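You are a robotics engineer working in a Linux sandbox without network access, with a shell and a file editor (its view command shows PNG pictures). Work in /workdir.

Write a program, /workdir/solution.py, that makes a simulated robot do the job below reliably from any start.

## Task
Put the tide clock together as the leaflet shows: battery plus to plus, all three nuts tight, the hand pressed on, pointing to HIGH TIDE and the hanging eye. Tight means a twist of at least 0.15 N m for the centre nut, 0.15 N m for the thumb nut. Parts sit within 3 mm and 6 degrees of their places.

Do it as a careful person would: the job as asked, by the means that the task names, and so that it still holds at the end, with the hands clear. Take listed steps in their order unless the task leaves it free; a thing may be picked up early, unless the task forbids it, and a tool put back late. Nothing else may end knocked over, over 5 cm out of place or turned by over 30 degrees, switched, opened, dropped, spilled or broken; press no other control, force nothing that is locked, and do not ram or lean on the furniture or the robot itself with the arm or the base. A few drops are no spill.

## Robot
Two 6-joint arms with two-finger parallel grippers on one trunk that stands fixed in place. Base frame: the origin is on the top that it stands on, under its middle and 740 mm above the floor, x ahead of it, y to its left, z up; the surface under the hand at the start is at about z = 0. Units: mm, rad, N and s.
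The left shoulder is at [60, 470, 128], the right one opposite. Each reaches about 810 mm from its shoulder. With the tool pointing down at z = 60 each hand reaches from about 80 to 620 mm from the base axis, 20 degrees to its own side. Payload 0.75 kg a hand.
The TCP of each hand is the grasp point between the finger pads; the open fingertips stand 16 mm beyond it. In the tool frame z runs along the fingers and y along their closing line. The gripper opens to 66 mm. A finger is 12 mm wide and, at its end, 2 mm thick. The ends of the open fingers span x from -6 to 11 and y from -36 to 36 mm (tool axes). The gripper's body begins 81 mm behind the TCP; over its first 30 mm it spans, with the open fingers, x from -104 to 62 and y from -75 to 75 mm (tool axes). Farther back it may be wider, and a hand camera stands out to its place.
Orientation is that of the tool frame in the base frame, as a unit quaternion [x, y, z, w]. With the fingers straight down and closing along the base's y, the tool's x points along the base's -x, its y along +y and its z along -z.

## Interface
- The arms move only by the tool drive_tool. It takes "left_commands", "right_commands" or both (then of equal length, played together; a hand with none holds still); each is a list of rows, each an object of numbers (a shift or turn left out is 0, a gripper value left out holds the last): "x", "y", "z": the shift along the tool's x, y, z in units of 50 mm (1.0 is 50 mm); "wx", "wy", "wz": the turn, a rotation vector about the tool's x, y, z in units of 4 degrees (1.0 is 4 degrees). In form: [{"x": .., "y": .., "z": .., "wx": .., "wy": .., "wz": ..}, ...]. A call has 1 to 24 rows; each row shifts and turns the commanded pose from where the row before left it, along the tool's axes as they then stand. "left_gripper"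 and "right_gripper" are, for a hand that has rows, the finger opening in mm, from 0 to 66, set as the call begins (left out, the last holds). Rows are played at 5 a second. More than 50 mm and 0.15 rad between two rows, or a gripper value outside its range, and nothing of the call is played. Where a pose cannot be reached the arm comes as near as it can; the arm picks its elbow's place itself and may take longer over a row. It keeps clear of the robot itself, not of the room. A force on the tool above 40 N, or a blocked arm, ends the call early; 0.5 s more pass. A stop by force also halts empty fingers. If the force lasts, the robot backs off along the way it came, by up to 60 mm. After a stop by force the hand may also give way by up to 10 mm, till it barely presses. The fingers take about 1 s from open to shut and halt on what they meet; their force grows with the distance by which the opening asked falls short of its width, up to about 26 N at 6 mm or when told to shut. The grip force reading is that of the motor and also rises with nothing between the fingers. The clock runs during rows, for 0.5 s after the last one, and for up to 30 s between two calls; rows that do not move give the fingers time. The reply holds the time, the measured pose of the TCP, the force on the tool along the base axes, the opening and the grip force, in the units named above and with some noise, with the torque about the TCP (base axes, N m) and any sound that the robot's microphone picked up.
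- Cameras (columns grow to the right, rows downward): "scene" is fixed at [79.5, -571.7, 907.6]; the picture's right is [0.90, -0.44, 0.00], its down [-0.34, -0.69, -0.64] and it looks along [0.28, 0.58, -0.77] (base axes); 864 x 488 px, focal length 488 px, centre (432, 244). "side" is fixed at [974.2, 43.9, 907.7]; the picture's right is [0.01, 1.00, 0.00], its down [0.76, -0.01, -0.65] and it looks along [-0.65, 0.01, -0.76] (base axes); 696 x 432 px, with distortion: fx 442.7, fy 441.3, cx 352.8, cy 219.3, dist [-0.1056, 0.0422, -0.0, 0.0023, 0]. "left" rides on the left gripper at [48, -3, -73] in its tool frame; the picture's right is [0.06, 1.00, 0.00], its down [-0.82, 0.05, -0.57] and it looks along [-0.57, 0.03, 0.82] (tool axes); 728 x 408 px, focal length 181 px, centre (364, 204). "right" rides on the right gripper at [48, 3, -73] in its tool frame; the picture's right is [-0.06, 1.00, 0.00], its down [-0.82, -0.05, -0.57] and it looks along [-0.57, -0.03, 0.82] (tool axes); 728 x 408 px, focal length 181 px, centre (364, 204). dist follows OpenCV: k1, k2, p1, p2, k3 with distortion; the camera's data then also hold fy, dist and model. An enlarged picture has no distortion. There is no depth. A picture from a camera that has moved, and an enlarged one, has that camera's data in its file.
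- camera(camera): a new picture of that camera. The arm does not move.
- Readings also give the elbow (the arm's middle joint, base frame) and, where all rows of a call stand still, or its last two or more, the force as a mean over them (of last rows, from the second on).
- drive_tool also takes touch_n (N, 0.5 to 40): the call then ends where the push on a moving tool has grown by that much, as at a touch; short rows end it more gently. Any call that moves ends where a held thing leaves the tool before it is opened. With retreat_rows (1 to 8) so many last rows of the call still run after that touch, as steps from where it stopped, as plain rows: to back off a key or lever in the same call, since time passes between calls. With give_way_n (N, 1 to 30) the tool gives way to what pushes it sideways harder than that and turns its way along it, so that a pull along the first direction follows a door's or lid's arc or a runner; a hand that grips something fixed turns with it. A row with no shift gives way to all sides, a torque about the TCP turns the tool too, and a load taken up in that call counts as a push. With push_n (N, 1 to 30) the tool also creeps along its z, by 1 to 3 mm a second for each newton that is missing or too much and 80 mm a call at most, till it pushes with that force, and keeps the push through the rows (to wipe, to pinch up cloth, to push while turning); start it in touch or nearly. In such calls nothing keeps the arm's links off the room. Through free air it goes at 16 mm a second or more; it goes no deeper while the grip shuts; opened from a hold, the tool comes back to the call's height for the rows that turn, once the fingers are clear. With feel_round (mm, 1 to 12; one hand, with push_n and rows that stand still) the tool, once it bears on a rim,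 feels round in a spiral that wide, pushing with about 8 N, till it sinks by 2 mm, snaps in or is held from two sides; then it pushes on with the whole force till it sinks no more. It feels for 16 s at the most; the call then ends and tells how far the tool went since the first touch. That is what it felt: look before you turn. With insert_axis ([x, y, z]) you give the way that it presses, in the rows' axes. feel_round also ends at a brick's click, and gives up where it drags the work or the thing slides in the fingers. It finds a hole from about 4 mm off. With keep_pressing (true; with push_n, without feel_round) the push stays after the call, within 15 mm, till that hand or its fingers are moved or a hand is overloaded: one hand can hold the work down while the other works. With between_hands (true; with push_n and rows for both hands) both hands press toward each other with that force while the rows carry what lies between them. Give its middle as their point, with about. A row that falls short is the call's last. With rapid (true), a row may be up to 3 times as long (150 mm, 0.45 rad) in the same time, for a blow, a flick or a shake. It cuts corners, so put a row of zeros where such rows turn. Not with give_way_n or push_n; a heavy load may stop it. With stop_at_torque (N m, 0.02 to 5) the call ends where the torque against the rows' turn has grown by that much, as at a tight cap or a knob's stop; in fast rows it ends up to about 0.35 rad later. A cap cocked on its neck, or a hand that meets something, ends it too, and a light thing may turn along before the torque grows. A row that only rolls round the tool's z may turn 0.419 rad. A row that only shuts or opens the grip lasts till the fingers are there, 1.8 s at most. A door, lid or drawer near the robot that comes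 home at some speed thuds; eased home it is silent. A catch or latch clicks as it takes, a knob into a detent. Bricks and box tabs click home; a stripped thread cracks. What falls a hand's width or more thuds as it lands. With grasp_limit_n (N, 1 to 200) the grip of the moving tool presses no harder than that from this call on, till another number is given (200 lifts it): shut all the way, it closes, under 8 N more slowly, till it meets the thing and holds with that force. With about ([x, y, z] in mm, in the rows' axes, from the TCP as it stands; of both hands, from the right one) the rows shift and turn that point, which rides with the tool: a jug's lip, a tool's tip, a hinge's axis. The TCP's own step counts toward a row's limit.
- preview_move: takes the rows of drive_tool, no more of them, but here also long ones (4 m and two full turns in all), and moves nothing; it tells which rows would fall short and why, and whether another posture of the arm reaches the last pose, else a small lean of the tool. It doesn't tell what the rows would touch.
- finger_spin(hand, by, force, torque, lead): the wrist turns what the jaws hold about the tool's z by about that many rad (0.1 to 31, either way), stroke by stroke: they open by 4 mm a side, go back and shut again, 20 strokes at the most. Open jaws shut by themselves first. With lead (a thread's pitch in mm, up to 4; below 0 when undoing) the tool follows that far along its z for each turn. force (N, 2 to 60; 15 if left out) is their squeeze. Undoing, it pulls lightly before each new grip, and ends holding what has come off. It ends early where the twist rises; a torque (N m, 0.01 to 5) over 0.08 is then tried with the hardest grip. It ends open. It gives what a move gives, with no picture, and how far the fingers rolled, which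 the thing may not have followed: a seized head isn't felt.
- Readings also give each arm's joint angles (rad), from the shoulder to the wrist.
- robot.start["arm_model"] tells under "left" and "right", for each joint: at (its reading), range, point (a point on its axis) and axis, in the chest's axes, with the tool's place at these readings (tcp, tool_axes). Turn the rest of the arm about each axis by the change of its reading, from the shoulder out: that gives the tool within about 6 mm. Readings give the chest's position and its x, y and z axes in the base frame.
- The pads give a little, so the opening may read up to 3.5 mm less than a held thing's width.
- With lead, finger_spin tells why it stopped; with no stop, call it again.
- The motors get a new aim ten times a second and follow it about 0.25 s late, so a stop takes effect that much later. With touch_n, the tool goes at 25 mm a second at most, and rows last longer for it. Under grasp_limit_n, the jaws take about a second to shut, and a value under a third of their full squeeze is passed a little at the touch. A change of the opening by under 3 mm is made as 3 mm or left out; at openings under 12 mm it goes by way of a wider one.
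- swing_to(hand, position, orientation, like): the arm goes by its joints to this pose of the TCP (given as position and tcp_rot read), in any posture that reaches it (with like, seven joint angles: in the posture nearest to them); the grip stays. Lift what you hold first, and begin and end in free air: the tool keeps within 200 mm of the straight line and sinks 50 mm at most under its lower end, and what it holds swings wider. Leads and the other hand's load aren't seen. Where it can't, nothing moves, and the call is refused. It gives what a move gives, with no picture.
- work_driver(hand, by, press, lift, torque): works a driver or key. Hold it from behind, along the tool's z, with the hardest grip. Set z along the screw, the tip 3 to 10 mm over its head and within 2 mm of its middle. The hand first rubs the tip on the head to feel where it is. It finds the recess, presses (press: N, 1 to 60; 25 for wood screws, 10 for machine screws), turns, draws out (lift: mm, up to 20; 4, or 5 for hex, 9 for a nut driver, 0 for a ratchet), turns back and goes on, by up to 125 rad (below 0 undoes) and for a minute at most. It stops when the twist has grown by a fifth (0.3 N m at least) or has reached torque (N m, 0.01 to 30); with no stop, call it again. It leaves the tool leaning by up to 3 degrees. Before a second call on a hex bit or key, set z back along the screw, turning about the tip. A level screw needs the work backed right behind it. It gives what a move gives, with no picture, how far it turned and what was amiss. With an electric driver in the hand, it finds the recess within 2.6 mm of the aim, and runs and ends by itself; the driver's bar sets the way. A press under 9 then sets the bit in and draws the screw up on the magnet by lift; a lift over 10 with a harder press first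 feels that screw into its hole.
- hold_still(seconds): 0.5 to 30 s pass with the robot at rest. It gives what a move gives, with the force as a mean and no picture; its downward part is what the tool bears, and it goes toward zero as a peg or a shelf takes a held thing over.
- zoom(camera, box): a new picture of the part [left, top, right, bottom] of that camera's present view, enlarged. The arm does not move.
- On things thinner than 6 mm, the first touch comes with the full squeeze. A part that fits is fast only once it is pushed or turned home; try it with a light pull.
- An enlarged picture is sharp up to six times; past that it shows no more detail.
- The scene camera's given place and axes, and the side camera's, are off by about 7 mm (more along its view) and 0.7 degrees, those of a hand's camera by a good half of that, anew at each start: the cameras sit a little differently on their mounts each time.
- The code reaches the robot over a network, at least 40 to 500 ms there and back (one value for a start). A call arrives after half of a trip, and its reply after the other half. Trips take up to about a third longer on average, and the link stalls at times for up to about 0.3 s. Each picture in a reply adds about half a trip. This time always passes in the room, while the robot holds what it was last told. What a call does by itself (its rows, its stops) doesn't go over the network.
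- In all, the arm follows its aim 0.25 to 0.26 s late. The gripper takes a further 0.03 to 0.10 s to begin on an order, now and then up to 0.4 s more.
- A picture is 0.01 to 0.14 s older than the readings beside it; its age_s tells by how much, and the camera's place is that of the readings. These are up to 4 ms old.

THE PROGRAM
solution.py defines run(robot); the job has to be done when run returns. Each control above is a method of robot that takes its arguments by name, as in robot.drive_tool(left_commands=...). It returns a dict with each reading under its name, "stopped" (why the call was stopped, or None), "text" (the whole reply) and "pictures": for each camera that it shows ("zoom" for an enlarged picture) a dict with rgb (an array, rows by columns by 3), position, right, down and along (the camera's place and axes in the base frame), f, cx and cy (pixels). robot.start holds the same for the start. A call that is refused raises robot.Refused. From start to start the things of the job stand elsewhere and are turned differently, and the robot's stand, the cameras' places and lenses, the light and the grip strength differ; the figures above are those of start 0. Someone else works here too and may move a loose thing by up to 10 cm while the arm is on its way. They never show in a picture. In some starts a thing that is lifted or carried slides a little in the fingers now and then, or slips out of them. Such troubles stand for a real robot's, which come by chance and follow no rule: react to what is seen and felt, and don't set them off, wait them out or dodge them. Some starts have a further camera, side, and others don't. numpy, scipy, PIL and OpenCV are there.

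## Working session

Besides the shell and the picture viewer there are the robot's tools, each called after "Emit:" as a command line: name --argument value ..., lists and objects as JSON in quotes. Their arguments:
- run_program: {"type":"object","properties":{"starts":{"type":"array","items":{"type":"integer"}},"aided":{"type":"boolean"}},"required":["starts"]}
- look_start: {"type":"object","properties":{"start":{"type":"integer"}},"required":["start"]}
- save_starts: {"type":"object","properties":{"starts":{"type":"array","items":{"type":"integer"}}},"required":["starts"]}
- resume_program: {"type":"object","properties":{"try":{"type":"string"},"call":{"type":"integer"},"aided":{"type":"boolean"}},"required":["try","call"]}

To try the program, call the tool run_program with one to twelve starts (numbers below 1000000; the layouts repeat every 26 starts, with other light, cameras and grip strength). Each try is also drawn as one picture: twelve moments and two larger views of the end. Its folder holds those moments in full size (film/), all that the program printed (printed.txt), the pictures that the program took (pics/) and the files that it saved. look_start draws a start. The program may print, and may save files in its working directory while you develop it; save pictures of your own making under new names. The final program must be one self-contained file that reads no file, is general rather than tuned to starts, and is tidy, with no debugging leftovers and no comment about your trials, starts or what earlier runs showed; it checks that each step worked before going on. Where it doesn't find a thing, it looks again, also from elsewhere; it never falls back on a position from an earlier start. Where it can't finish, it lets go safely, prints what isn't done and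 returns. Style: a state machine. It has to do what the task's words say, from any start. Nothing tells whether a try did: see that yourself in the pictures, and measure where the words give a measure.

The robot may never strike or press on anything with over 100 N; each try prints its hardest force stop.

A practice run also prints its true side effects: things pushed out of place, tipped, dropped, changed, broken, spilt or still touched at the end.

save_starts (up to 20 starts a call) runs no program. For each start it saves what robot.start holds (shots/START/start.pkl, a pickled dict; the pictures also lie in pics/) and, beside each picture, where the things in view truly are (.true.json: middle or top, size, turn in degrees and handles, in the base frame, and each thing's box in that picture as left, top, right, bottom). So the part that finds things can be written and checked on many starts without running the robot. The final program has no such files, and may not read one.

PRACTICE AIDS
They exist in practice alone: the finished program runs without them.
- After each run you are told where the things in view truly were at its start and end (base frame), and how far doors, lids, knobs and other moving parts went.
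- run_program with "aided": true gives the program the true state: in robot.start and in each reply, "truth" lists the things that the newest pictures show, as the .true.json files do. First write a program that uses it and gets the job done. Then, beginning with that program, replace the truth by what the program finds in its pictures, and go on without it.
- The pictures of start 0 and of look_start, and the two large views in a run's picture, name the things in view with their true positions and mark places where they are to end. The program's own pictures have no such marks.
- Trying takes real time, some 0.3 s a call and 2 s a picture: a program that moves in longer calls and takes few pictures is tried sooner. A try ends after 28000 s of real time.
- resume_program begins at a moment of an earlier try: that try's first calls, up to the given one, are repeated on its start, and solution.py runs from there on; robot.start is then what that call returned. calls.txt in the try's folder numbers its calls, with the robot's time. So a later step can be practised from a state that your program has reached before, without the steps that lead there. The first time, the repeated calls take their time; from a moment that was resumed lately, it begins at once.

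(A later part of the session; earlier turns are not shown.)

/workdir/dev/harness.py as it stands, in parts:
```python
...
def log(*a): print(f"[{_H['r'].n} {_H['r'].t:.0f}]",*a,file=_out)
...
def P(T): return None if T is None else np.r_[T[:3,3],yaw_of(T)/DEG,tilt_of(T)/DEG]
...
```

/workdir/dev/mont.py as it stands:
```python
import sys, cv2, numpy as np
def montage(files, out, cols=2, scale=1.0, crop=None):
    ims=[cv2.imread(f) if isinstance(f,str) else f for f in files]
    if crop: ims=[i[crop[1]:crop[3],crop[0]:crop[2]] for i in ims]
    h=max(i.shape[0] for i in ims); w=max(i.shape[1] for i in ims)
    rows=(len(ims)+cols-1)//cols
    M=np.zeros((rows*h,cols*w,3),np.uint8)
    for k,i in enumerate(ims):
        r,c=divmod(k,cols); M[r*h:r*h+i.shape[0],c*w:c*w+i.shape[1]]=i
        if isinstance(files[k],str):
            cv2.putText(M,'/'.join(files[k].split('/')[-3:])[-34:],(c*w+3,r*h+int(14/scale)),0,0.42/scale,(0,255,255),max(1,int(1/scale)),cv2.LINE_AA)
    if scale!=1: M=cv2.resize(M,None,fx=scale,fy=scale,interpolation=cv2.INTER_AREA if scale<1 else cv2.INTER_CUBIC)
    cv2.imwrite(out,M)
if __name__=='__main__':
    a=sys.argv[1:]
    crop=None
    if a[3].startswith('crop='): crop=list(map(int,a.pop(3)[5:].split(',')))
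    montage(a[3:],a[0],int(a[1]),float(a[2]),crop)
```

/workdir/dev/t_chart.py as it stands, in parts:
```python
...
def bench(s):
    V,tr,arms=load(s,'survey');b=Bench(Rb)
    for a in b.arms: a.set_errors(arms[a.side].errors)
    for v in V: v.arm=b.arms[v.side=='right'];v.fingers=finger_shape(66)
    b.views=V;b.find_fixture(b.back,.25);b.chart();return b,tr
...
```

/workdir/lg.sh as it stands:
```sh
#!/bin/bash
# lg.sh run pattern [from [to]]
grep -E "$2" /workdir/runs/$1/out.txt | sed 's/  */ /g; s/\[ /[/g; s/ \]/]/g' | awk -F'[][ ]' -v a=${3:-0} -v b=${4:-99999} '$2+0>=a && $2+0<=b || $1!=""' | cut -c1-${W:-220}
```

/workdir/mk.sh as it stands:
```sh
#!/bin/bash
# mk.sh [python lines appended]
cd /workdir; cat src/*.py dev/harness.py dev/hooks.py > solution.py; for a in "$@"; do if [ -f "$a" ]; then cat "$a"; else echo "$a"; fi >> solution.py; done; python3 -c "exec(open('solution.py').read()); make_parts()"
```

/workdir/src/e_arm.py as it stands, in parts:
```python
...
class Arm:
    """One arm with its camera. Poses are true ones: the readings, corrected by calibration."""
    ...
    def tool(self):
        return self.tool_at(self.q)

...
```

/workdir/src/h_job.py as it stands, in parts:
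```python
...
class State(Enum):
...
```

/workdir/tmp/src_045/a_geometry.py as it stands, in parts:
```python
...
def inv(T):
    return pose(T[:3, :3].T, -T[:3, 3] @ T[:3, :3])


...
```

Emit:
resume_program --try "045_start156" --call 194

```text
start 156: the program ran to its end; ended at 659 s after 89 calls; force stops 1, the hardest at 41 N; side effects: none; picture: runs/047_start156/film.png
truly, at the start (base frame, mm): tide clock back middle [344.0, 102.0, 35.0], turned -88.0 degrees; clock movement middle [254.0, 509.0, 30.0], turned -166.0 degrees; tide dial middle [385.0, 340.0, 26.0], turned -90.0 degrees; porthole rim middle [360.0, -149.0, 27.0], turned -180.0 degrees; battery middle [348.0, 264.0, 15.0], turned 18.0 degrees; centre nut middle [357.0, -56.0, 14.0], turned 81.0 degrees; clock hand middle [527.0, 487.0, 6.0], turned -89.0 degrees; thumb nut middle [182.0, -159.0, 7.0], turned -150.0 degrees; thumb nut middle [198.0, -306.0, 15.0], turned 95.0 degrees; movement board middle [335.0, 360.0, 10.0], turned -90.0 degrees; porthole board middle [323.0, -188.0, 4.0], turned -93.0 degrees; tide clock leaflet middle [593.0, 115.0, 133.0], turned -86.0 degrees; toy piano key C5 middle [832.0, -399.0, 119.0], slid to -0.0 (shut 0.0, open 8.0)
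truly, at the end (base frame, mm): tide clock back middle [341.0, 99.0, 35.0], turned -85.0 degrees; clock movement middle [343.0, 99.0, 43.0], turned -85.0 degrees; tide dial middle [334.0, 98.0, 44.0], turned -85.0 degrees; porthole rim middle [360.0, -149.0, 27.0], turned -180.0 degrees; battery middle [305.0, 96.0, 29.0], turned -85.0 degrees; centre nut middle [357.0, -56.0, 14.0], turned 81.0 degrees; clock hand middle [527.0, 487.0, 6.0], turned -89.0 degrees; thumb nut middle [182.0, -159.0, 7.0], turned -150.0 degrees; thumb nut middle [198.0, -306.0, 15.0], turned 95.0 degrees; porthole board middle [323.0, -188.0, 4.0], turned -93.0 degrees; tide clock leaflet middle [593.0, 115.0, 133.0], turned -86.0 degrees; movement board middle [335.0, 360.0, 10.0], turned -90.0 degrees
truly, parts that move: toy piano key C5 slides from 0 (shut) to 8 (open) mm: -0 at the start, -0 to -0 on the way, -0 at the end
CARRY: the back isn't as it was
calls 283 t 659 CHOOSE dial
```

```bash
cd /workdir; W=170 ./lg.sh 047_start156 'inspect|plan|TROUBLE|shot|descend|stage|<|=====|stands' 194 290 | cut -c1-150 | head -90; grep -n "<" runs/045_start156/out.txt | cut -c1-200 | head
```

```text
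[194 0] ===== LOCATE dial cpu 1
[198 479] inspect dial [394.72 187.42 18.03 -69.38 171.51] marks [0.9] []
[198 479] ===== CHECK dial cpu 16
[198 479] ===== PLAN_PICK dial cpu 16
[198 479] plan dial relay 7.9 left lean 0 22.2 [394.72 187.42 18.03 110.62 171.51]
[198 479] ===== PICK dial cpu 18
[202 503] shot pick 21.8 [-0.1 0.2 1.4]
[203 506] descend left [2.79 -3.81 -0.67 0.23 0.57 0.45] F [-1.1 1.6 0.5]
[204 509] descend left [1.4 -1.06 0.04 0.12 -0.04 0.03] F [-2.9 1.5 1.3]
[205 512] descend left [-0.77 0.28 0.26 0.25 0.11 -0.] F [-1.8 2.5 1.6]
[206 512] shot pick 21.8 [-1.8 2.5 1.6]
[208 514] shot pick 9.4 [-1.5 2.3 7.9]
[210 517] shot pick 2.0 [4.4 -3.1 -0.4]
[210 517] ===== TURN_OVER dial cpu 18
[212 519] shot turn_over 2.0 [0.2 -1.1 -3.5]
[212 519] ===== LAY_DOWN dial cpu 20
[215 534] descend left [1.67 1.19 0.03 -0.01 0.29 -0.37] F [0.8 1.6 0.5]
[216 537] descend left [-0.62 -0.64 -0.17 -0.01 -0.28 -0.25] F [1. 0.9 1.2]
[217 537] shot lay_down 2.0 [1. 0.9 1.2]
[217 537] stage0 tip [-22.63 555.03 51.09] [1. 0.9 1.2]
[218 538] stage sink tip [-22.52 551.41 49.3] [0.4 0.4 0.6]
[219 540] stage sink tip [-22.78 547.99 46.64] [-0.3 1.4 0.7]
[220 540] shot set_down 2.0 [-0.3 1.4 0.7]
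[223 542] shot withdraw 12.9 [-0.7 -0.2 0.4]
[225 545] shot withdraw 12.9 [-2.1 -3.8 0.6]
[227 547] shot withdraw 65.9 [0. 1.3 -0.1]
[227 547] ===== CHOOSE dial cpu 20
[227 547] ===== LOCATE dial cpu 20
[231 554] inspect dial [290.39 621.7 2.21 -138.55 0.] marks [0.95] []
[231 554] ===== CHECK dial cpu 27
[231 554] ===== PLAN_PICK dial cpu 28
[231 554] plan dial direct 0.27 left lean 0 35.8 [340.26 102.36 38.43 2.44 0.]
[231 554] ===== PICK dial cpu 28
[235 568] shot pick 36.0 [-0.3 0.3 2.]
[236 571] descend left [-1.29 0.87 -1.56 -0.2 -0.37 -0.13] F [0.3 -0.2 2.]
[237 574] descend left [0.65 0.18 -0.12 -0.05 0.27 -0.08] F [-0.4 0.2 2.6]
[238 574] shot pick 36.0 [-0.4 0.2 2.6]
[240 576] shot pick 18.3 [-1.7 0.4 7.5]
[242 579] shot pick 18.3 [0.5 -0.1 -2.9]
[243 579] load dial 0.95 change [0.43 -0.58 0.17 -0.68 0.46 0.01] vs plan [-0.7 0.08 -1.09 0.42 -1.16 0.02] w 18.3
[243 579] ===== CARRY dial cpu 30
[246 590] load dial 0.98 change [0. 0.02 -0.03 0.06 -0.02 0.] vs plan [-0.71 0.08 -1.06 0.42 -1.09 0.02] w 18.3
[247 590] TROUBLE the back isn't as it was
[247 590] ===== RECOVER dial cpu 31
[248 594] ===== LOCATE_BACK dial cpu 31
[252 600] inspect back [336.57 100.59 0.01 5.52 0.] marks [0.82] []
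[252 600] ===== CARRY dial cpu 37
[254 610] load dial 0.97 change [0.01 -0. -0.01 0. -0.05 0.02] vs plan [-0.71 0.07 -1.05 0.38 -1.07 -0.] w 18.3
[255 610] stands None 0.9 175 [-0.19 -0.04 -0.] []
[255 610] ===== ALIGN dial cpu 38
[256 615] descend left [1.32 -1.95 1.39 0.67 0.41 0.19] F [0.1 0.1 1.1]
[257 618] descend left [0.23 1.02 -0.66 -0.16 0.02 -0.18] F [-0.6 -0.4 0.8]
[258 621] descend left [0.38 0.38 -0.25 -0.03 -0.29 0.22] F [0.4 -1. 1.2]
[259 621] load dial 0.97 change [0. 0. 0.01 0.02 -0.04 0.02] vs plan [-0.73 0.06 -1.05 0.35 -1.04 -0.02] w 18.3
[260 621] stands None 0.88 175 [-0.16 0.14 0.] []
[260 621] ===== INSERT dial cpu 40
[260 621] stage0 off [0.65 0.05 33.76 -0.25 0.05 -0.21] [0.4 -1. 1.2]
[261 624] stage sink off [0.47 0.13 27.57 -0.28 0.03 -0.22] [0.5 -0.3 1.5]
[262 626] stage sink off [0.54 -0.33 22.28 -0.26 0.05 -0.23] [1.3 -0.8 1.3]
[263 627] stage sink off [0.2 0.16 16.88 -0.29 0.03 -0.25] [-0.5 -0.9 1.4]
[264 628] stage sink off [-0.11 0.19 10.09 -0.2 0.12 -0.26] [1.3 -1.7 1.9]
[265 630] stage sink off [-0.13 0.13 4.59 -0.26 0.19 -0.26] [0.5 -0.7 1.6]
[266 631] stage sink off [-0.01 -0.15 0.3 -0.3 0.07 -0.28] [0.9 -0.3 3.5]
[267 632] stage sink off [0.25 -0.92 -0.11 -0.43 -0.02 -0.27] [-1.2 3.3 15.2]
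[268 632] load dial 0.9 change [0. 0.09 0.04 0.59 -0.08 0.02] vs plan [-0.85 0.09 -1.07 0.5 -0.46 -0.04] w 18.3
[271 637] shot withdraw 29.4 [-1.7 2.1 -0.3]
[273 640] shot withdraw 29.4 [-0.3 0.3 -3.1]
[275 642] shot withdraw 65.9 [0.2 -0.5 -2.5]
[275 642] ===== LOCATE_BACK dial cpu 41
[279 648] inspect back [336.52 100.68 0.33 5.55 0.] marks [0.84] []
[279 648] ===== CHOOSE dial cpu 48
[279 648] ===== LOCATE dial cpu 48
[283 659] inspect dial [336.87 100. 38.17 5.4 0.] marks [0.94] [] off [0.28 -0.71 -0.16 0. 0. -0.15] []
[283 659] ===== CHECK dial cpu 53
[283 659] ===== ACCEPT dial cpu 53
[283 659] ===== CHOOSE dial cpu 53
45:[98 248]    < drive_tool {'heard': 'snap'}
70:[124 303]    < drive_tool {'stopped': 'stopped in row 4 (left hand): the force on the tool passed its limit at 41 N (the readings are from after the stop)'}
135:[188 465]    < drive_tool {'stopped': 'stopped in row 6 (left hand): the held thing left the tool'}
```

```bash
cd /workdir; W=170 ./lg.sh 045_start156 'inspect|TROUBLE|descend|stage|<|=====|bear' 93 137 | cut -c1-150; cd runs/047_start156/v; python3 /workdir/dev/mont.py /workdir/tmp/m.png 3 0.7 0202.png 0206.png 0208.png 0210.png 0212.png 0217.png 0220.png 0223.png 0225.png
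```

```text
[93 239] ===== INSERT battery cpu 48
[93 239] stage0 off [0.09 -0.15 13.11 0.07 0.03 -0.25] [0.1 -0.8 1.7]
[94 242] stage sink off [-0.6 0.02 9.02 0.07 0.04 -0.26] [1.9 0. 1.6]
[95 243] stage sink off [-0.88 0.27 5.53 0.08 0.04 -0.27] [-0.2 1.6 4.6]
[96 245] stage sink off [-0.56 0.36 4.14 0.03 -0.04 -0.27] [-0.5 3.1 12.2]
[98 248] < drive_tool {'heard': 'snap'}
[98 248] stage bear off [-0.68 0.88 1.34 -3.32 -0.15 -0.45] [-0.4 0.6 12.7]
[98 248] bear 31.0 off [-0.68 0.88 1.34 -3.32 -0.15 -0.45] F [-0.4 0.6 12.7] Mz -0.05 lag -1 w 12.7 
[102 254] ===== LOCATE_BACK battery cpu 49
[106 260] inspect back [340.46 102.53 0.17 2.37 0.] marks [0.85] []
[106 260] ===== CHOOSE battery cpu 54
[106 260] ===== LOCATE battery cpu 54
[110 270] inspect battery [311.37 101.22 30.74 -88.07 90.] marks [0.75] [] off [-0.12 -0.11 1.57 -0. 0. -0.43] []
[110 270] ===== CHECK battery cpu 58
[110 270] ===== PRESS battery cpu 58
[113 281] descend left [1.51 -0.98 0.57 -0.09 0.61 0.31] F [0.2 -0.2 2.7]
[114 284] descend left [-0.44 0.97 0.31 -0.05 -0.04 0.09] F [-0.3 0.2 2.3]
[115 287] descend left [1.28 -0.28 0.22 0.08 -0.06 -0.14] F [1.1 -0.6 1.9]
[116 290] descend left [-0.58 0.28 0.32 -0.28 0.18 0.1] F [-0.1 -0.3 0.9]
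[116 290] stage0 tip [-26.69 -3.28 42.25] [-0.1 -0.3 0.9]
[117 292] stage sink tip [-27.36 -2.93 37.17] [1.3 -0.4 3.8]
[118 293] stage sink tip [-27.35 -3.07 35.87] [-1.7 2.3 14.8]
[119 295] stage bear tip [-27.45 -3.13 35.77] [0.7 1.1 20.8]
[120 296] stage bear tip [-27.55 -3.13 35.87] [-2.6 4.3 18.1]
[121 298] stage bear tip [-27.55 -3.13 35.77] [-1.9 1.5 26.5]
[122 299] stage bear tip [-27.55 -3.13 35.77] [-1.4 1.3 28.8]
[123 301] stage bear tip [-27.56 -3.23 35.77] [-1.9 3.3 29.4]
[124 303] < drive_tool {'stopped': 'stopped in row 4 (left hand): the force on the tool passed its limit at 41 N (the readings are from after the stop
[124 303] stage bear tip [-28.88 -4.2 36.05] [-0.9 1.6 -0.4]
[124 303] bear 31.0 tip [-28.88 -4.2 36.05] F [-0.9 1.6 -0.4] Mz -0.02 lag 0 w 0.0 
[128 309] ===== LOCATE_BACK battery cpu 58
[133 315] inspect back [340.53 102.24 0.13 2.42 0.] marks [0.88] []
[133 315] ===== CHOOSE battery cpu 64
[133 315] ===== LOCATE battery cpu 64
[137 325] inspect battery [311.39 101.3 28.82 -88.02 90.] marks [0.83] [] off [-0.15 0.3 -0.31 -0. 0. -0.44] []
[137 325] ===== CHECK battery cpu 67
[137 325] ===== ACCEPT battery cpu 67
[137 325] ===== CHOOSE battery cpu 67
[137 325] ===== LOCATE movement cpu 67
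```

View /workdir/tmp/m.png

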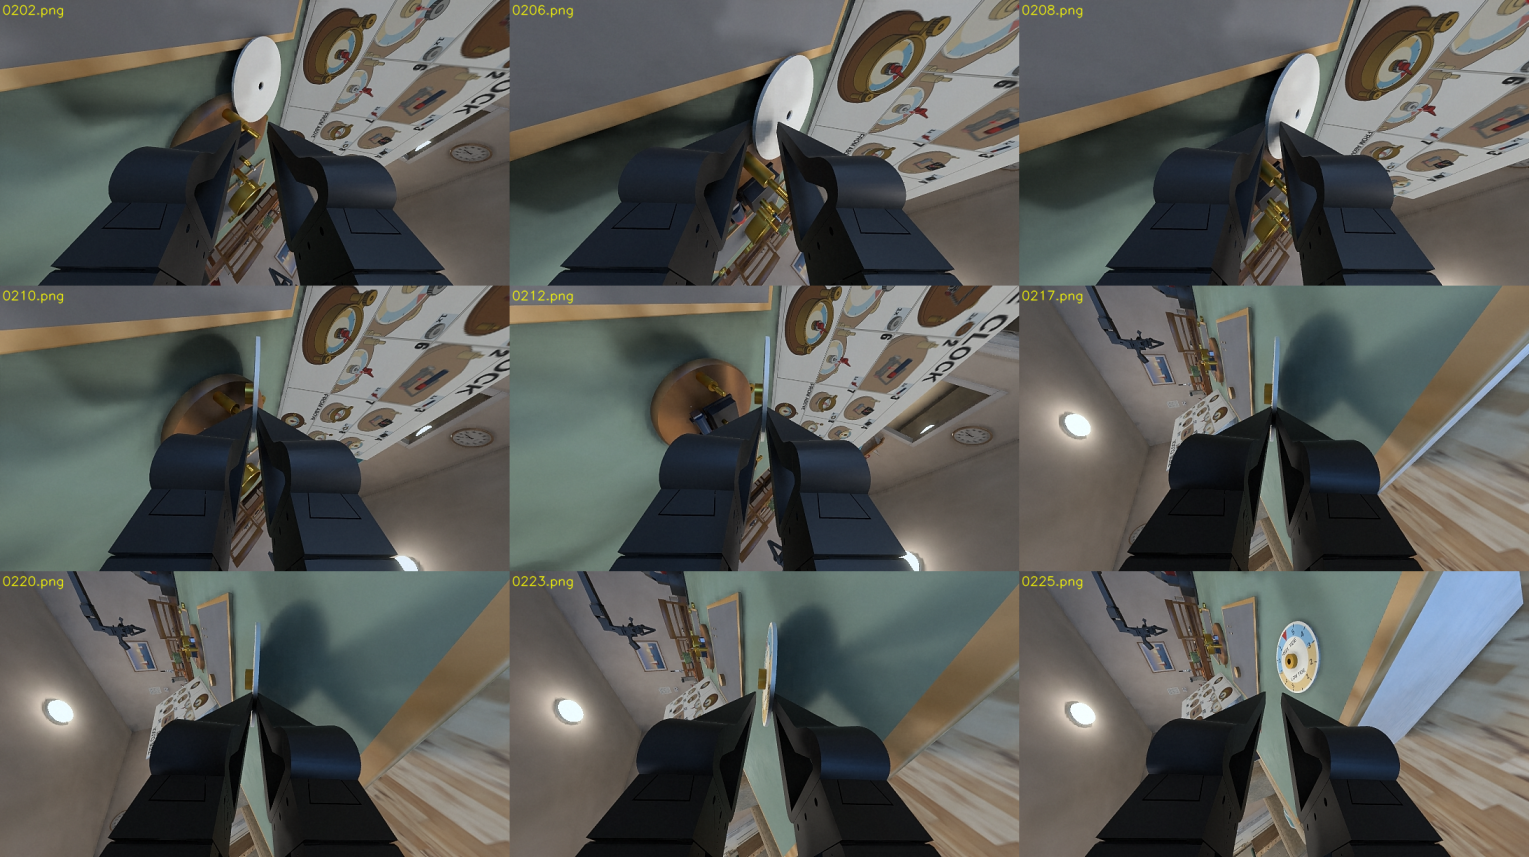

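```bash
cd /workdir; cat > dev/x_drop.py <<'E'
_n=int(_os.getcwd().split('start')[-1]) if 'start' in _os.getcwd() else 0
_rng=np.random.default_rng(_n);_t0=_time.time()
_BUDGET=[{'battery':2,'movement':3,'dial':7,'rim':2},{'centre nut':1,'hand':2,'rim':5,'thumb nut':1},{'dial':4,'hand':2,'rim':3}][_n%3]
_done=Counter();_S={}
def EXPERIMENT(job):
    old=Arm.drive
    def drive(a,aims,opening=None):
        p=a.held
        if p is not None and opening is None and len(aims)>5 and job.state in(State.CARRY,State.ALIGN) and _done[p]<_BUDGET.get(p.name,0):
            if _rng.random()<(0.3 if job.state is State.CARRY else 0.75):
                k=_rng.integers(1,len(aims)-2);old(a,aims[:k]);_done[p]+=1;w=a.opening
                log('X DROP',p.name,job.state.name,k,len(aims),'at',P(inv(job.bench.back.T)@a.tool@p.in_hand))
                old(a,[a.aim]*3,min(w+12,66));old(a,[a.aim],0);a.aim,a.adrift=a.q,True
                return 'the held thing left the tool'
        return old(a,aims,opening)
    Arm.drive=drive
STOP=lambda job: _time.time()-_t0>LIMIT or job.visits[State.RECOVER,job.part]>_done[job.part]+3
LIMIT=70*60
E
./mk.sh dev/x_drop.py
```

```text
(no output)
```

Emit:
run_program --starts '[200,201,202,203,204,205,206,207,208,209,210,211]' --aided true

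```text
start 200: the program ran to its end; ended at 2430 s after 824 calls; force stops 0; side effects: none; picture: runs/048_start200/film.png
truly, at the start (base frame, mm): tide clock back middle [305.0, 50.0, 35.0], turned -90.0 degrees; clock movement middle [284.0, 463.0, 30.0], turned -17.0 degrees; tide dial middle [385.0, 290.0, 26.0], turned -90.0 degrees; porthole rim middle [389.0, -243.0, 27.0], turned 115.0 degrees; battery middle [117.0, 244.0, 7.0], turned 42.0 degrees; centre nut middle [58.0, -60.0, 6.0], turned 95.0 degrees; clock hand middle [482.0, 237.0, 5.0], turned -77.0 degrees; thumb nut middle [405.0, -80.0, 7.0], turned -122.0 degrees; thumb nut middle [256.0, -200.0, 15.0], turned -49.0 degrees; movement board middle [335.0, 310.0, 10.0], turned -90.0 degrees; porthole board middle [357.0, -249.0, 4.0], turned -90.0 degrees; tide clock leaflet middle [600.0, 50.0, 133.0], turned -90.0 degrees
truly, at the end (base frame, mm): tide clock back middle [308.0, 47.0, 35.0], turned -93.0 degrees; clock movement middle [309.0, 47.0, 43.0], turned -93.0 degrees; tide dial middle [300.0, 48.0, 43.0], turned -91.0 degrees; porthole rim middle [301.0, 47.0, 37.0], turned -93.0 degrees; battery middle [271.0, 48.0, 29.0], turned -92.0 degrees; centre nut middle [300.0, 47.0, 54.0], turned -171.0 degrees; clock hand middle [312.0, 47.0, 67.0], turned -92.0 degrees; thumb nut middle [297.0, -22.0, 63.0], turned -114.0 degrees; thumb nut middle [256.0, -200.0, 15.0], turned -49.0 degrees; porthole board middle [357.0, -249.0, 4.0], turned -90.0 degrees; movement board middle [335.0, 310.0, 10.0], turned -90.0 degrees; tide clock leaflet middle [600.0, 50.0, 133.0], turned -90.0 degrees
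truly, parts that move: radio tuning knob turns from 0 (shut) to 270 (open) degrees: 0 at the start, 0 to 0 on the way, 0 at the end; radio volume knob turns from 0 (shut) to 270 (open) degrees: 0 at the start, 0 to 0 on the way, 0 at the end; toy piano key C5 slides from 0 (shut) to 8 (open) mm: -0 at the start, -0 to -0 on the way, -0 at the end
ALIGN: the left arm was stopped: the held thing left the tool
CARRY: the left arm was stopped: the held thing left the tool
ALIGN: the left arm was stopped: the held thing left the tool
ALIGN: the left arm was stopped: the held thing left the tool
PICK: the fingers missed the hand
ALIGN: the left arm was stopped: the held thing left the tool
CARRY: the left arm was stopped: the held thing left the tool
ALIGN: the right arm was stopped: the held thing left the tool
CARRY: the left arm was stopped: the held thing left the tool
ALIGN: the left arm was stopped: the held thing left the tool
calls 824 t 2430 LOCATE_BACK thumb nut

start 201: the program ran to its end; ended at 2114 s after 851 calls; force stops 0; side effects: none; picture: runs/048_start201/film.png
truly, at the start (base frame, mm): tide clock back middle [351.0, 118.0, 35.0], turned -82.0 degrees; clock movement middle [214.0, 521.0, 33.0], turned 94.0 degrees; tide dial middle [358.0, 375.0, 26.0], turned -88.0 degrees; porthole rim middle [374.0, -129.0, 27.0], turned 74.0 degrees; battery middle [354.0, 292.0, 15.0], turned 138.0 degrees; centre nut middle [137.0, 37.0, 6.0], turned 26.0 degrees; clock hand middle [325.0, 513.0, 14.0], turned 33.0 degrees; thumb nut middle [88.0, -107.0, 7.0], turned 145.0 degrees; thumb nut middle [230.0, -170.0, 15.0], turned -97.0 degrees; movement board middle [307.0, 393.0, 10.0], turned -88.0 degrees; porthole board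 middle [341.0, -153.0, 4.0], turned -92.0 degrees; tide clock leaflet middle [592.0, 120.0, 133.0], turned -91.0 degrees
truly, at the end (base frame, mm): tide clock back middle [343.0, 123.0, 35.0], turned -82.0 degrees; clock movement middle [344.0, 123.0, 43.0], turned -82.0 degrees; tide dial middle [336.0, 121.0, 43.0], turned -83.0 degrees; porthole rim middle [336.0, 122.0, 37.0], turned 98.0 degrees; battery middle [307.0, 118.0, 29.0], turned -82.0 degrees; centre nut middle [336.0, 121.0, 54.0], turned -157.0 degrees; clock hand middle [347.0, 123.0, 67.0], turned -81.0 degrees; thumb nut middle [326.0, 190.0, 67.0], turned -3.0 degrees; thumb nut middle [345.0, 53.0, 62.0], turned 22.0 degrees; movement board middle [307.0, 393.0, 10.0], turned -88.0 degrees; tide clock leaflet middle [592.0, 120.0, 133.0], turned -91.0 degrees; porthole board middle [341.0, -153.0, 4.0], turned -92.0 degrees
ALIGN: the left arm was stopped: the held thing left the tool
ALIGN: the left arm was stopped: the held thing left the tool
CARRY: the back isn't as it was
ALIGN: the left arm was stopped: the held thing left the tool
ALIGN: the left arm was stopped: the held thing left the tool
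ALIGN: the left arm was stopped: the held thing left the tool
CARRY: the left arm was stopped: the held thing left the tool
ALIGN: the left arm was stopped: the held thing left the tool
CARRY: the right arm was stopped: the held thing left the tool
CARRY: the right arm was stopped: the held thing left the tool
calls 851 t 2114 SCREW thumb nut

start 202: the program ran to its end; ended at 1524 s after 619 calls; force stops 0; side effects: clock rim is still touched; picture: runs/048_start202/film.png
truly, at the start (base frame, mm): tide clock back middle [346.0, 107.0, 35.0], turned -93.0 degrees; clock movement middle [440.0, 559.0, 25.0], turned 82.0 degrees; tide dial middle [385.0, 340.0, 26.0], turned -90.0 degrees; porthole rim middle [392.0, -139.0, 27.0], turned -126.0 degrees; battery middle [225.0, 378.0, 15.0], turned -144.0 degrees; centre nut middle [221.0, -83.0, 14.0], turned 85.0 degrees; clock hand middle [470.0, 192.0, 6.0], turned 13.0 degrees; thumb nut middle [91.0, -123.0, 7.0], turned 82.0 degrees; thumb nut middle [181.0, -300.0, 7.0], turned -65.0 degrees; movement board middle [335.0, 360.0, 10.0], turned -90.0 degrees; porthole board middle [335.0, -160.0, 4.0], turned -90.0 degrees; tide clock leaflet middle [600.0, 100.0, 133.0], turned -90.0 degrees; toy piano key C5 middle [832.0, -399.0, 119.0], slid to -0.0 (shut 0.0, open 8.0)
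truly, at the end (base frame, mm): tide clock back middle [343.0, 109.0, 35.0], turned -94.0 degrees; clock movement middle [343.0, 111.0, 49.0], turned -101.0 degrees; tide dial middle [335.0, 112.0, 49.0], turned -102.0 degrees; porthole rim middle [338.0, 112.0, 124.0], turned -94.0 degrees; battery middle [306.0, 111.0, 29.0], turned -94.0 degrees; centre nut middle [335.0, 116.0, 59.0], turned 106.0 degrees; clock hand middle [348.0, 118.0, 71.0], turned -101.0 degrees; thumb nut middle [91.0, -123.0, 7.0], turned 82.0 degrees; thumb nut middle [181.0, -300.0, 7.0], turned -65.0 degrees; tide clock leaflet middle [600.0, 100.0, 133.0], turned -90.0 degrees; movement board middle [335.0, 360.0, 10.0], turned -90.0 degrees; porthole board middle [335.0, -160.0, 4.0], turned -90.0 degrees
truly, parts that move: toy piano key C5 slides from 0 (shut) to 8 (open) mm: -0 at the start, -0 to -0 on the way, -0 at the end; radio tuning knob turns from 0 (shut) to 270 (open) degrees: 0 at the start, 0 to 0 on the way, 0 at the end
ALIGN: the left arm was stopped: the held thing left the tool
ALIGN: the left arm was stopped: the held thing left the tool
ALIGN: the left arm was stopped: the held thing left the tool
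PICK: the right arm was stopped: stopped in row 7 (right hand): the held thing left the tool; th
CARRY: the right arm was stopped: the held thing left the tool
CARRY: the back isn't as it was
CARRY: the back isn't as it was
CARRY: the back isn't as it was
calls 619 t 1524 LAY_DOWN rim

start 203: the program ran to its end; ended at 2031 s after 713 calls; force stops 0; side effects: clock dog1 is still touched; picture: runs/048_start203/film.png
truly, at the start (base frame, mm): tide clock back middle [326.0, 90.0, 35.0], turned -94.0 degrees; clock movement middle [409.0, 258.0, 33.0], turned -48.0 degrees; tide dial middle [395.0, 360.0, 26.0], turned -91.0 degrees; porthole rim middle [338.0, -184.0, 27.0], turned -78.0 degrees; battery middle [142.0, 273.0, 7.0], turned 174.0 degrees; centre nut middle [190.0, -71.0, 10.0], turned -51.0 degrees; clock hand middle [270.0, 456.0, 14.0], turned -127.0 degrees; thumb nut middle [402.0, -93.0, 15.0], turned 92.0 degrees; thumb nut middle [210.0, -222.0, 15.0], turned 8.0 degrees; movement board middle [345.0, 381.0, 10.0], turned -91.0 degrees; porthole board middle [294.0, -193.0, 4.0], turned -78.0 degrees; toy piano key C5 middle [832.0, -399.0, 119.0], slid to -0.0 (shut 0.0, open 8.0)
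truly, at the end (base frame, mm): tide clock back middle [324.0, 90.0, 35.0], turned -95.0 degrees; clock movement middle [325.0, 89.0, 43.0], turned -95.0 degrees; tide dial middle [317.0, 90.0, 43.0], turned -95.0 degrees; porthole rim middle [316.0, 91.0, 37.0], turned -95.0 degrees; battery middle [287.0, 93.0, 29.0], turned -95.0 degrees; centre nut middle [316.0, 90.0, 54.0], turned 96.0 degrees; clock hand middle [328.0, 90.0, 67.0], turned -91.0 degrees; thumb nut middle [402.0, -93.0, 15.0], turned 92.0 degrees; thumb nut middle [211.0, -223.0, 77.0], turned 8.0 degrees; porthole board middle [294.0, -194.0, 4.0], turned -78.0 degrees; movement board middle [345.0, 381.0, 10.0], turned -91.0 degrees
truly, parts that move: toy piano key C5 slides from 0 (shut) to 8 (open) mm: -0 at the start, -0 to -0 on the way, -0 at the end
ALIGN: the left arm was stopped: the held thing left the tool
PICK: the right arm was stopped: stopped in row 8 (right hand): the held thing left the tool; th
CARRY: the left arm was stopped: the held thing left the tool
ALIGN: the left arm was stopped: the held thing left the tool
ALIGN: the right arm was stopped: the held thing left the tool
CARRY: the left arm was stopped: the held thing left the tool
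ALIGN: the left arm was stopped: the held thing left the tool
calls 713 t 2031 LAY_DOWN thumb nut

start 204: the program ran to its end; ended at 2194 s after 887 calls; force stops 0; side effects: none; picture: runs/048_start204/film.png
truly, at the start (base frame, mm): tide clock back middle [335.0, 97.0, 35.0], turned -92.0 degrees; clock movement middle [214.0, 473.0, 33.0], turned 44.0 degrees; tide dial middle [385.0, 340.0, 26.0], turned -90.0 degrees; porthole rim middle [350.0, -161.0, 27.0], turned 32.0 degrees; battery middle [234.0, 289.0, 15.0], turned 64.0 degrees; centre nut middle [139.0, 16.0, 6.0], turned 161.0 degrees; clock hand middle [347.0, 573.0, 6.0], turned 156.0 degrees; thumb nut middle [462.0, 3.0, 7.0], turned 89.0 degrees; thumb nut middle [227.0, -229.0, 15.0], turned -91.0 degrees; movement board middle [335.0, 360.0, 10.0], turned -90.0 degrees; porthole board middle [291.0, -146.0, 4.0], turned -90.0 degrees; tide clock leaflet middle [595.0, 126.0, 133.0], turned -90.0 degrees; toy piano key C5 middle [832.0, -399.0, 119.0], slid to -0.0 (shut 0.0, open 8.0)
truly, at the end (base frame, mm): tide clock back middle [329.0, 99.0, 35.0], turned -95.0 degrees; clock movement middle [331.0, 99.0, 43.0], turned -95.0 degrees; tide dial middle [322.0, 100.0, 43.0], turned -97.0 degrees; porthole rim middle [321.0, 100.0, 37.0], turned 85.0 degrees; battery middle [293.0, 102.0, 29.0], turned -95.0 degrees; centre nut middle [322.0, 100.0, 54.0], turned -36.0 degrees; clock hand middle [334.0, 99.0, 67.0], turned -95.0 degrees; thumb nut middle [462.0, 3.0, 7.0], turned 89.0 degrees; thumb nut middle [316.0, 31.0, 62.0], turned 60.0 degrees; porthole board middle [291.0, -146.0, 4.0], turned -90.0 degrees; tide clock leaflet middle [595.0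, 126.0, 133.0], turned -90.0 degrees; movement board middle [335.0, 360.0, 10.0], turned -90.0 degrees
truly, parts that move: toy piano key C5 slides from 0 (shut) to 8 (open) mm: -0 at the start, -0 to -0 on the way, -0 at the end
ALIGN: the left arm was stopped: the held thing left the tool
PICK: the left hand met something
CARRY: the left arm was stopped: the held thing left the tool
CARRY: the left arm was stopped: the held thing left the tool
CARRY: the left arm was stopped: the held thing left the tool
ALIGN: the left arm was stopped: the held thing left the tool
CARRY: the left arm was stopped: the held thing left the tool
CARRY: the left arm was stopped: the held thing left the tool
CARRY: the right arm was stopped: the held thing left the tool
ALIGN: the right arm was stopped: the held thing left the tool
calls 887 t 2194 LOCATE_BACK thumb nut

start 205: the program ran to its end; ended at 2113 s after 765 calls; force stops 0; side effects: clock dog1 is still touched; picture: runs/048_start205/film.png
truly, at the start (base frame, mm): tide clock back middle [346.0, 105.0, 35.0], turned -83.0 degrees; clock movement middle [222.0, 484.0, 33.0], turned 25.0 degrees; tide dial middle [385.0, 340.0, 26.0], turned -90.0 degrees; porthole rim middle [365.0, -208.0, 27.0], turned -78.0 degrees; battery middle [234.0, 319.0, 15.0], turned 101.0 degrees; centre nut middle [129.0, 34.0, 6.0], turned -65.0 degrees; clock hand middle [456.0, 298.0, 14.0], turned -102.0 degrees; thumb nut middle [240.0, -251.0, 15.0], turned -151.0 degrees; thumb nut middle [110.0, -132.0, 7.0], turned -167.0 degrees; porthole board middle [335.0, -160.0, 4.0], turned -90.0 degrees; movement board middle [335.0, 360.0, 10.0], turned -90.0 degrees; tide clock leaflet middle [599.0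, 75.0, 133.0], turned -91.0 degrees
truly, at the end (base frame, mm): tide clock back middle [342.0, 108.0, 35.0], turned -85.0 degrees; clock movement middle [344.0, 108.0, 43.0], turned -85.0 degrees; tide dial middle [334.0, 108.0, 43.0], turned -83.0 degrees; porthole rim middle [334.0, 108.0, 37.0], turned -85.0 degrees; battery middle [306.0, 105.0, 29.0], turned -85.0 degrees; centre nut middle [335.0, 107.0, 54.0], turned 67.0 degrees; clock hand middle [347.0, 108.0, 67.0], turned -85.0 degrees; thumb nut middle [240.0, -251.0, 15.0], turned -151.0 degrees; thumb nut middle [256.0, -78.0, 89.0], turned 22.0 degrees; porthole board middle [335.0, -160.0, 4.0], turned -90.0 degrees; tide clock leaflet middle [599.0, 75.0, 133.0], turned -91.0 degrees
truly, parts that move: radio tuning knob turns from 0 (shut) to 270 (open) degrees: 0 at the start, 0 to 0 on the way, 0 at the end
PICK: the left hand met something
ALIGN: the left arm was stopped: the held thing left the tool
CARRY: the left arm was stopped: the held thing left the tool
ALIGN: the left arm was stopped: the held thing left the tool
CARRY: the right arm was stopped: the held thing left the tool
ALIGN: the left arm was stopped: the held thing left the tool
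ALIGN: the left arm was stopped: the held thing left the tool
calls 765 t 2113 CARRY thumb nut

start 206: the program ran to its end; ended at 2173 s after 788 calls; force stops 0; side effects: none; picture: runs/048_start206/film.png
truly, at the start (base frame, mm): tide clock back middle [344.0, 105.0, 35.0], turned -91.0 degrees; clock movement middle [352.0, 486.0, 33.0], turned -162.0 degrees; tide dial middle [399.0, 368.0, 26.0], turned -88.0 degrees; porthole rim middle [394.0, -210.0, 27.0], turned -19.0 degrees; battery middle [334.0, 264.0, 15.0], turned 86.0 degrees; centre nut middle [217.0, 25.0, 6.0], turned -73.0 degrees; clock hand middle [269.0, 496.0, 14.0], turned 173.0 degrees; thumb nut middle [440.0, -58.0, 15.0], turned -142.0 degrees; thumb nut middle [86.0, -114.0, 7.0], turned 168.0 degrees; movement board middle [349.0, 386.0, 10.0], turned -88.0 degrees; porthole board middle [345.0, -165.0, 4.0], turned -92.0 degrees
truly, at the end (base frame, mm): tide clock back middle [341.0, 107.0, 35.0], turned -89.0 degrees; clock movement middle [342.0, 107.0, 43.0], turned -89.0 degrees; tide dial middle [333.0, 107.0, 43.0], turned -90.0 degrees; porthole rim middle [333.0, 107.0, 37.0], turned 91.0 degrees; battery middle [304.0, 106.0, 29.0], turned -89.0 degrees; centre nut middle [333.0, 107.0, 54.0], turned 77.0 degrees; clock hand middle [345.0, 107.0, 67.0], turned -89.0 degrees; thumb nut middle [332.0, 176.0, 63.0], turned 91.0 degrees; thumb nut middle [334.0, 38.0, 62.0], turned -137.0 degrees; porthole board middle [345.0, -165.0, 4.0], turned -92.0 degrees; tide clock leaflet middle [600.0, 100.0, 133.0], turned -90.0 degrees; movement board middle [349.0, 386.0, 10.0], turned -88.0 degrees
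truly, parts that move: toy piano key C5 slides from 0 (shut) to 8 (open) mm: -0 at the start, -0 to -0 on the way, -0 at the end; toy piano key C5 sharp slides from 0 (shut) to 8 (open) mm: -0 at the start, -0 to -0 on the way, -0 at the end
ALIGN: the left arm was stopped: the held thing left the tool
ALIGN: the left arm was stopped: the held thing left the tool
ALIGN: the left arm was stopped: the held thing left the tool
ALIGN: the right arm was stopped: the held thing left the tool
PICK: the left arm was stopped: stopped in row 9 (left hand): the held thing left the tool; the 
PICK: the right arm was stopped: stopped in row 8 (right hand): the held thing left the tool; th
calls 788 t 2172 CHOOSE thumb nut

start 207: the program ran to its end; ended at 2427 s after 839 calls; force stops 0; side effects: none; picture: runs/048_start207/film.png
truly, at the start (base frame, mm): tide clock back middle [305.0, 100.0, 35.0], turned -90.0 degrees; clock movement middle [253.0, 581.0, 25.0], turned -99.0 degrees; tide dial middle [385.0, 340.0, 26.0], turned -90.0 degrees; porthole rim middle [393.0, -170.0, 27.0], turned -57.0 degrees; battery middle [198.0, 308.0, 13.0], turned -2.0 degrees; centre nut middle [148.0, 33.0, 6.0], turned -158.0 degrees; clock hand middle [456.0, 349.0, 14.0], turned -15.0 degrees; thumb nut middle [440.0, -31.0, 15.0], turned -47.0 degrees; thumb nut middle [249.0, -241.0, 15.0], turned 164.0 degrees; movement board middle [335.0, 360.0, 10.0], turned -90.0 degrees; porthole board middle [352.0, -147.0, 4.0], turned -88.0 degrees
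truly, at the end (base frame, mm): tide clock back middle [304.0, 100.0, 35.0], turned -90.0 degrees; clock movement middle [305.0, 100.0, 43.0], turned -90.0 degrees; tide dial middle [297.0, 99.0, 43.0], turned -90.0 degrees; porthole rim middle [296.0, 99.0, 37.0], turned -90.0 degrees; battery middle [267.0, 100.0, 29.0], turned -91.0 degrees; centre nut middle [296.0, 100.0, 54.0], turned 20.0 degrees; clock hand middle [308.0, 100.0, 67.0], turned -89.0 degrees; thumb nut middle [440.0, -31.0, 15.0], turned -47.0 degrees; thumb nut middle [249.0, -241.0, 15.0], turned 164.0 degrees; porthole board middle [352.0, -147.0, 4.0], turned -88.0 degrees; movement board middle [335.0, 360.0, 10.0], turned -90.0 degrees; tide clock leaflet middle [600.0, 100.0, 133.0], turned -90.0 degrees
truly, parts that move: toy piano key C5 sharp slides from 0 (shut) to 8 (open) mm: -0 at the start, -0 to -0 on the way, -0 at the end
CARRY: the left arm was stopped: the held thing left the tool
ALIGN: the left arm was stopped: the held thing left the tool
ALIGN: the left arm was stopped: the held thing left the tool
CARRY: the left arm was stopped: the held thing left the tool
ALIGN: the left arm was stopped: the held thing left the tool
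ALIGN: the left arm was stopped: the held thing left the tool
CARRY: the left arm was stopped: the held thing left the tool
CARRY: the left arm was stopped: the held thing left the tool
ALIGN: the left arm was stopped: the held thing left the tool
ALIGN: the left arm was stopped: the held thing left the tool
ALIGN: the left arm was stopped: the held thing left the tool
ALIGN: the right arm was stopped: the held thing left the tool
CARRY: the left arm was stopped: the held thing left the tool
calls 839 t 2426 CHOOSE rim

start 208: the program ran to its end; ended at 2171 s after 735 calls; force stops 0; side effects: none; picture: runs/048_start208/film.png
truly, at the start (base frame, mm): tide clock back middle [344.0, 102.0, 35.0], turned -88.0 degrees; clock movement middle [254.0, 509.0, 30.0], turned -166.0 degrees; tide dial middle [385.0, 340.0, 26.0], turned -90.0 degrees; porthole rim middle [360.0, -149.0, 27.0], turned -180.0 degrees; battery middle [348.0, 264.0, 15.0], turned 18.0 degrees; centre nut middle [357.0, -56.0, 14.0], turned 81.0 degrees; clock hand middle [527.0, 487.0, 6.0], turned -89.0 degrees; thumb nut middle [182.0, -159.0, 7.0], turned -150.0 degrees; thumb nut middle [198.0, -306.0, 15.0], turned 95.0 degrees; movement board middle [335.0, 360.0, 10.0], turned -90.0 degrees; porthole board middle [323.0, -188.0, 4.0], turned -93.0 degrees; tide clock leaflet middle [593.0, 115.0, 133.0], turned -86.0 degrees
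truly, at the end (base frame, mm): tide clock back middle [342.0, 102.0, 35.0], turned -89.0 degrees; clock movement middle [343.0, 102.0, 43.0], turned -88.0 degrees; tide dial middle [334.0, 103.0, 43.0], turned -91.0 degrees; porthole rim middle [334.0, 103.0, 37.0], turned -89.0 degrees; battery middle [305.0, 102.0, 29.0], turned -88.0 degrees; centre nut middle [334.0, 102.0, 54.0], turned -73.0 degrees; clock hand middle [346.0, 103.0, 67.0], turned -87.0 degrees; thumb nut middle [128.0, -80.0, 7.0], turned -68.0 degrees; thumb nut middle [335.0, 33.0, 69.0], turned -50.0 degrees; porthole board middle [323.0, -188.0, 4.0], turned -93.0 degrees; movement board middle [335.0, 360.0, 10.0], turned -90.0 degrees
truly, parts that move: radio tuning knob turns from 0 (shut) to 270 (open) degrees: 0 at the start, 0 to 0 on the way, 0 at the end
ALIGN: the left arm was stopped: the held thing left the tool
ALIGN: the right arm was stopped: the held thing left the tool
CARRY: the left arm was stopped: the held thing left the tool
ALIGN: the left arm was stopped: the held thing left the tool
CARRY: the left arm was stopped: the held thing left the tool
ALIGN: the left arm was stopped: the held thing left the tool
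ALIGN: the left hand met something
ALIGN: the left hand met something
calls 735 t 2170 CHECK thumb nut

start 209: the program ran to its end; ended at 2270 s after 836 calls; force stops 0; side effects: clock dog0 is still touched; picture: runs/048_start209/film.png
truly, at the start (base frame, mm): tide clock back middle [265.0, 37.0, 35.0], turned -91.0 degrees; clock movement middle [318.0, 473.0, 31.0], turned -133.0 degrees; tide dial middle [343.0, 306.0, 26.0], turned -92.0 degrees; porthole rim middle [325.0, -165.0, 27.0], turned 146.0 degrees; battery middle [114.0, 243.0, 7.0], turned -57.0 degrees; centre nut middle [41.0, -72.0, 6.0], turned -162.0 degrees; clock hand middle [344.0, 195.0, 14.0], turned 97.0 degrees; thumb nut middle [90.0, -157.0, 7.0], turned -13.0 degrees; thumb nut middle [159.0, -167.0, 15.0], turned -91.0 degrees; movement board middle [294.0, 328.0, 10.0], turned -92.0 degrees; porthole board middle [285.0, -210.0, 4.0], turned -90.0 degrees; toy piano key C5 middle [782.0, -449.0, 119.0], slid to -0.0 (shut 0.0, open 8.0); toy piano key C5 sharp middle [796.0, -408.0, 125.0], slid to -0.0 (shut 0.0, open 8.0); toy piano key D5 middle [810.0, -449.0, 119.0], slid to -0.0 (shut 0.0, open 8.0); tide clock leaflet middle [550.0, 50.0, 133.0], turned -90.0 degrees; toy piano key D5 sharp middle [824.0, -408.0, 125.0], slid to -0.0 (shut 0.0, open 8.0)
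truly, at the end (base frame, mm): tide clock back middle [252.0, 25.0, 35.0], turned -84.0 degrees; clock movement middle [254.0, 25.0, 43.0], turned -84.0 degrees; tide dial middle [245.0, 23.0, 43.0], turned -83.0 degrees; porthole rim middle [245.0, 23.0, 37.0], turned 96.0 degrees; battery middle [216.0, 20.0, 29.0], turned -83.0 degrees; centre nut middle [245.0, 24.0, 54.0], turned 145.0 degrees; clock hand middle [257.0, 25.0, 67.0], turned -83.0 degrees; thumb nut middle [134.0, -27.0, 63.0], turned -11.0 degrees; thumb nut middle [252.0, -45.0, 62.0], turned 9.0 degrees; porthole board middle [285.0, -210.0, 4.0], turned -90.0 degrees; movement board middle [294.0, 328.0, 10.0], turned -92.0 degrees; tide clock leaflet middle [550.0, 50.0, 133.0], turned -90.0 degrees
truly, parts that move: toy piano key C5 slides from 0 (shut) to 8 (open) mm: -0 at the start, -0 to -0 on the way, -0 at the end; toy piano key C5 sharp slides from 0 (shut) to 8 (open) mm: -0 at the start, -0 to -0 on the way, -0 at the end; toy piano key D5 slides from 0 (shut) to 8 (open) mm: -0 at the start, -0 to -0 on the way, -0 at the end; toy piano key D5 sharp slides from 0 (shut) to 8 (open) mm: -0 at the start, -0 to -0 on the way, -0 at the end
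PICK: the fingers missed the battery
CARRY: the left arm was stopped: the held thing left the tool
ALIGN: the left arm was stopped: the held thing left the tool
CARRY: the left arm was stopped: the held thing left the tool
ALIGN: the left arm was stopped: the held thing left the tool
CARRY: the left arm was stopped: the held thing left the tool
ALIGN: the left arm was stopped: the held thing left the tool
ALIGN: the right arm was stopped: the held thing left the tool
calls 836 t 2269 CARRY thumb nut

start 210: the program ran to its end; ended at 2326 s after 968 calls; force stops 0; side effects: clock dog1 is still touched; picture: runs/048_start210/film.png
truly, at the start (base frame, mm): tide clock back middle [305.0, 100.0, 35.0], turned -90.0 degrees; clock movement middle [279.0, 454.0, 33.0], turned 38.0 degrees; tide dial middle [394.0, 346.0, 26.0], turned -91.0 degrees; porthole rim middle [300.0, -214.0, 27.0], turned -12.0 degrees; battery middle [321.0, 263.0, 15.0], turned 41.0 degrees; centre nut middle [300.0, -39.0, 14.0], turned -64.0 degrees; clock hand middle [459.0, 414.0, 14.0], turned -63.0 degrees; thumb nut middle [532.0, -161.0, 7.0], turned -109.0 degrees; thumb nut middle [476.0, -155.0, 9.0], turned -35.0 degrees; movement board middle [345.0, 367.0, 10.0], turned -91.0 degrees; porthole board middle [335.0, -160.0, 4.0], turned -90.0 degrees; tide clock leaflet middle [600.0, 100.0, 133.0], turned -90.0 degrees
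truly, at the end (base frame, mm): tide clock back middle [304.0, 102.0, 35.0], turned -92.0 degrees; clock movement middle [306.0, 101.0, 43.0], turned -92.0 degrees; tide dial middle [297.0, 101.0, 43.0], turned -92.0 degrees; porthole rim middle [296.0, 101.0, 37.0], turned -92.0 degrees; battery middle [267.0, 103.0, 29.0], turned -92.0 degrees; centre nut middle [297.0, 102.0, 54.0], turned 154.0 degrees; clock hand middle [309.0, 101.0, 67.0], turned -92.0 degrees; thumb nut middle [293.0, 33.0, 62.0], turned -150.0 degrees; thumb nut middle [298.0, 164.0, 130.0], turned -4.0 degrees; movement board middle [345.0, 367.0, 10.0], turned -91.0 degrees; tide clock leaflet middle [600.0, 100.0, 133.0], turned -90.0 degrees; porthole board middle [335.0, -160.0, 4.0], turned -90.0 degrees
truly, parts that move: toy piano key C5 sharp slides from 0 (shut) to 8 (open) mm: -0 at the start, -0 to -0 on the way, -0 at the end; toy piano key C5 slides from 0 (shut) to 8 (open) mm: -0 at the start, -0 to -0 on the way, -0 at the end; toy piano key D5 sharp slides from 0 (shut) to 8 (open) mm: -0 at the start, -0 to -0 on the way, -0 at the end; toy piano key D5 slides from 0 (shut) to 8 (open) mm: -0 at the start, -0 to -0 on the way, -0 at the end
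ALIGN: the left arm was stopped: the held thing left the tool
ALIGN: the left arm was stopped: the held thing left the tool
ALIGN: the left arm was stopped: the held thing left the tool
ALIGN: the left arm was stopped: the held thing left the tool
ALIGN: the left arm was stopped: the held thing left the tool
PICK: the fingers missed the centre nut
PICK: the left arm was stopped: stopped in row 9 (left hand): the held thing left the tool; the 
ALIGN: the right arm was stopped: the held thing left the tool
ALIGN: the left arm was stopped: the held thing left the tool
calls 968 t 2324 ALIGN thumb nut

start 211: the program ran to its end; ended at 1935 s after 681 calls; force stops 0; side effects: clock dial is still touched; clock nut is still touched; picture: runs/048_start211/film.png
truly, at the start (base frame, mm): tide clock back middle [337.0, 134.0, 35.0], turned -96.0 degrees; clock movement middle [348.0, 538.0, 31.0], turned -27.0 degrees; tide dial middle [385.0, 370.0, 26.0], turned -90.0 degrees; porthole rim middle [352.0, -217.0, 27.0], turned 2.0 degrees; battery middle [196.0, 308.0, 13.0], turned -168.0 degrees; centre nut middle [318.0, 9.0, 6.0], turned -72.0 degrees; clock hand middle [252.0, 504.0, 14.0], turned 97.0 degrees; thumb nut middle [181.0, -161.0, 10.0], turned 48.0 degrees; thumb nut middle [557.0, -147.0, 7.0], turned -78.0 degrees; movement board middle [336.0, 390.0, 10.0], turned -90.0 degrees; porthole board middle [321.0, -172.0, 4.0], turned -88.0 degrees; tide clock leaflet middle [596.0, 111.0, 133.0], turned -93.0 degrees
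truly, at the end (base frame, mm): tide clock back middle [335.0, 135.0, 35.0], turned -98.0 degrees; clock movement middle [340.0, 134.0, 115.0], turned -97.0 degrees; tide dial middle [332.0, 135.0, 111.0], turned -98.0 degrees; porthole rim middle [321.0, 137.0, 37.0], turned -93.0 degrees; battery middle [299.0, 140.0, 29.0], turned -98.0 degrees; centre nut middle [327.0, 135.0, 120.0], turned 82.0 degrees; clock hand middle [331.0, 135.0, 137.0], turned -97.0 degrees; thumb nut middle [181.0, -161.0, 10.0], turned 47.0 degrees; thumb nut middle [557.0, -147.0, 7.0], turned -78.0 degrees; tide clock leaflet middle [596.0, 111.0, 133.0], turned -93.0 degrees; movement board middle [336.0, 390.0, 10.0], turned -90.0 degrees; porthole board middle [321.0, -172.0, 4.0], turned -88.0 degrees
ALIGN: the left arm was stopped: the held thing left the tool
ALIGN: the left arm was stopped: the held thing left the tool
ALIGN: the left arm was stopped: the held thing left the tool
ALIGN: the right arm was stopped: the held thing left the tool
ALIGN: the left arm was stopped: the held thing left the tool
ALIGN: the left arm was stopped: the held thing left the tool
CARRY: the left arm was stopped: the held thing left the tool
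CARRY: the back isn't as it was
CARRY: the back isn't as it was
CARRY: the back isn't as it was
ALIGN: the left hand met something
CARRY: the movement isn't to be seen in the fingers
calls 681 t 1934 RECOVER movement
```

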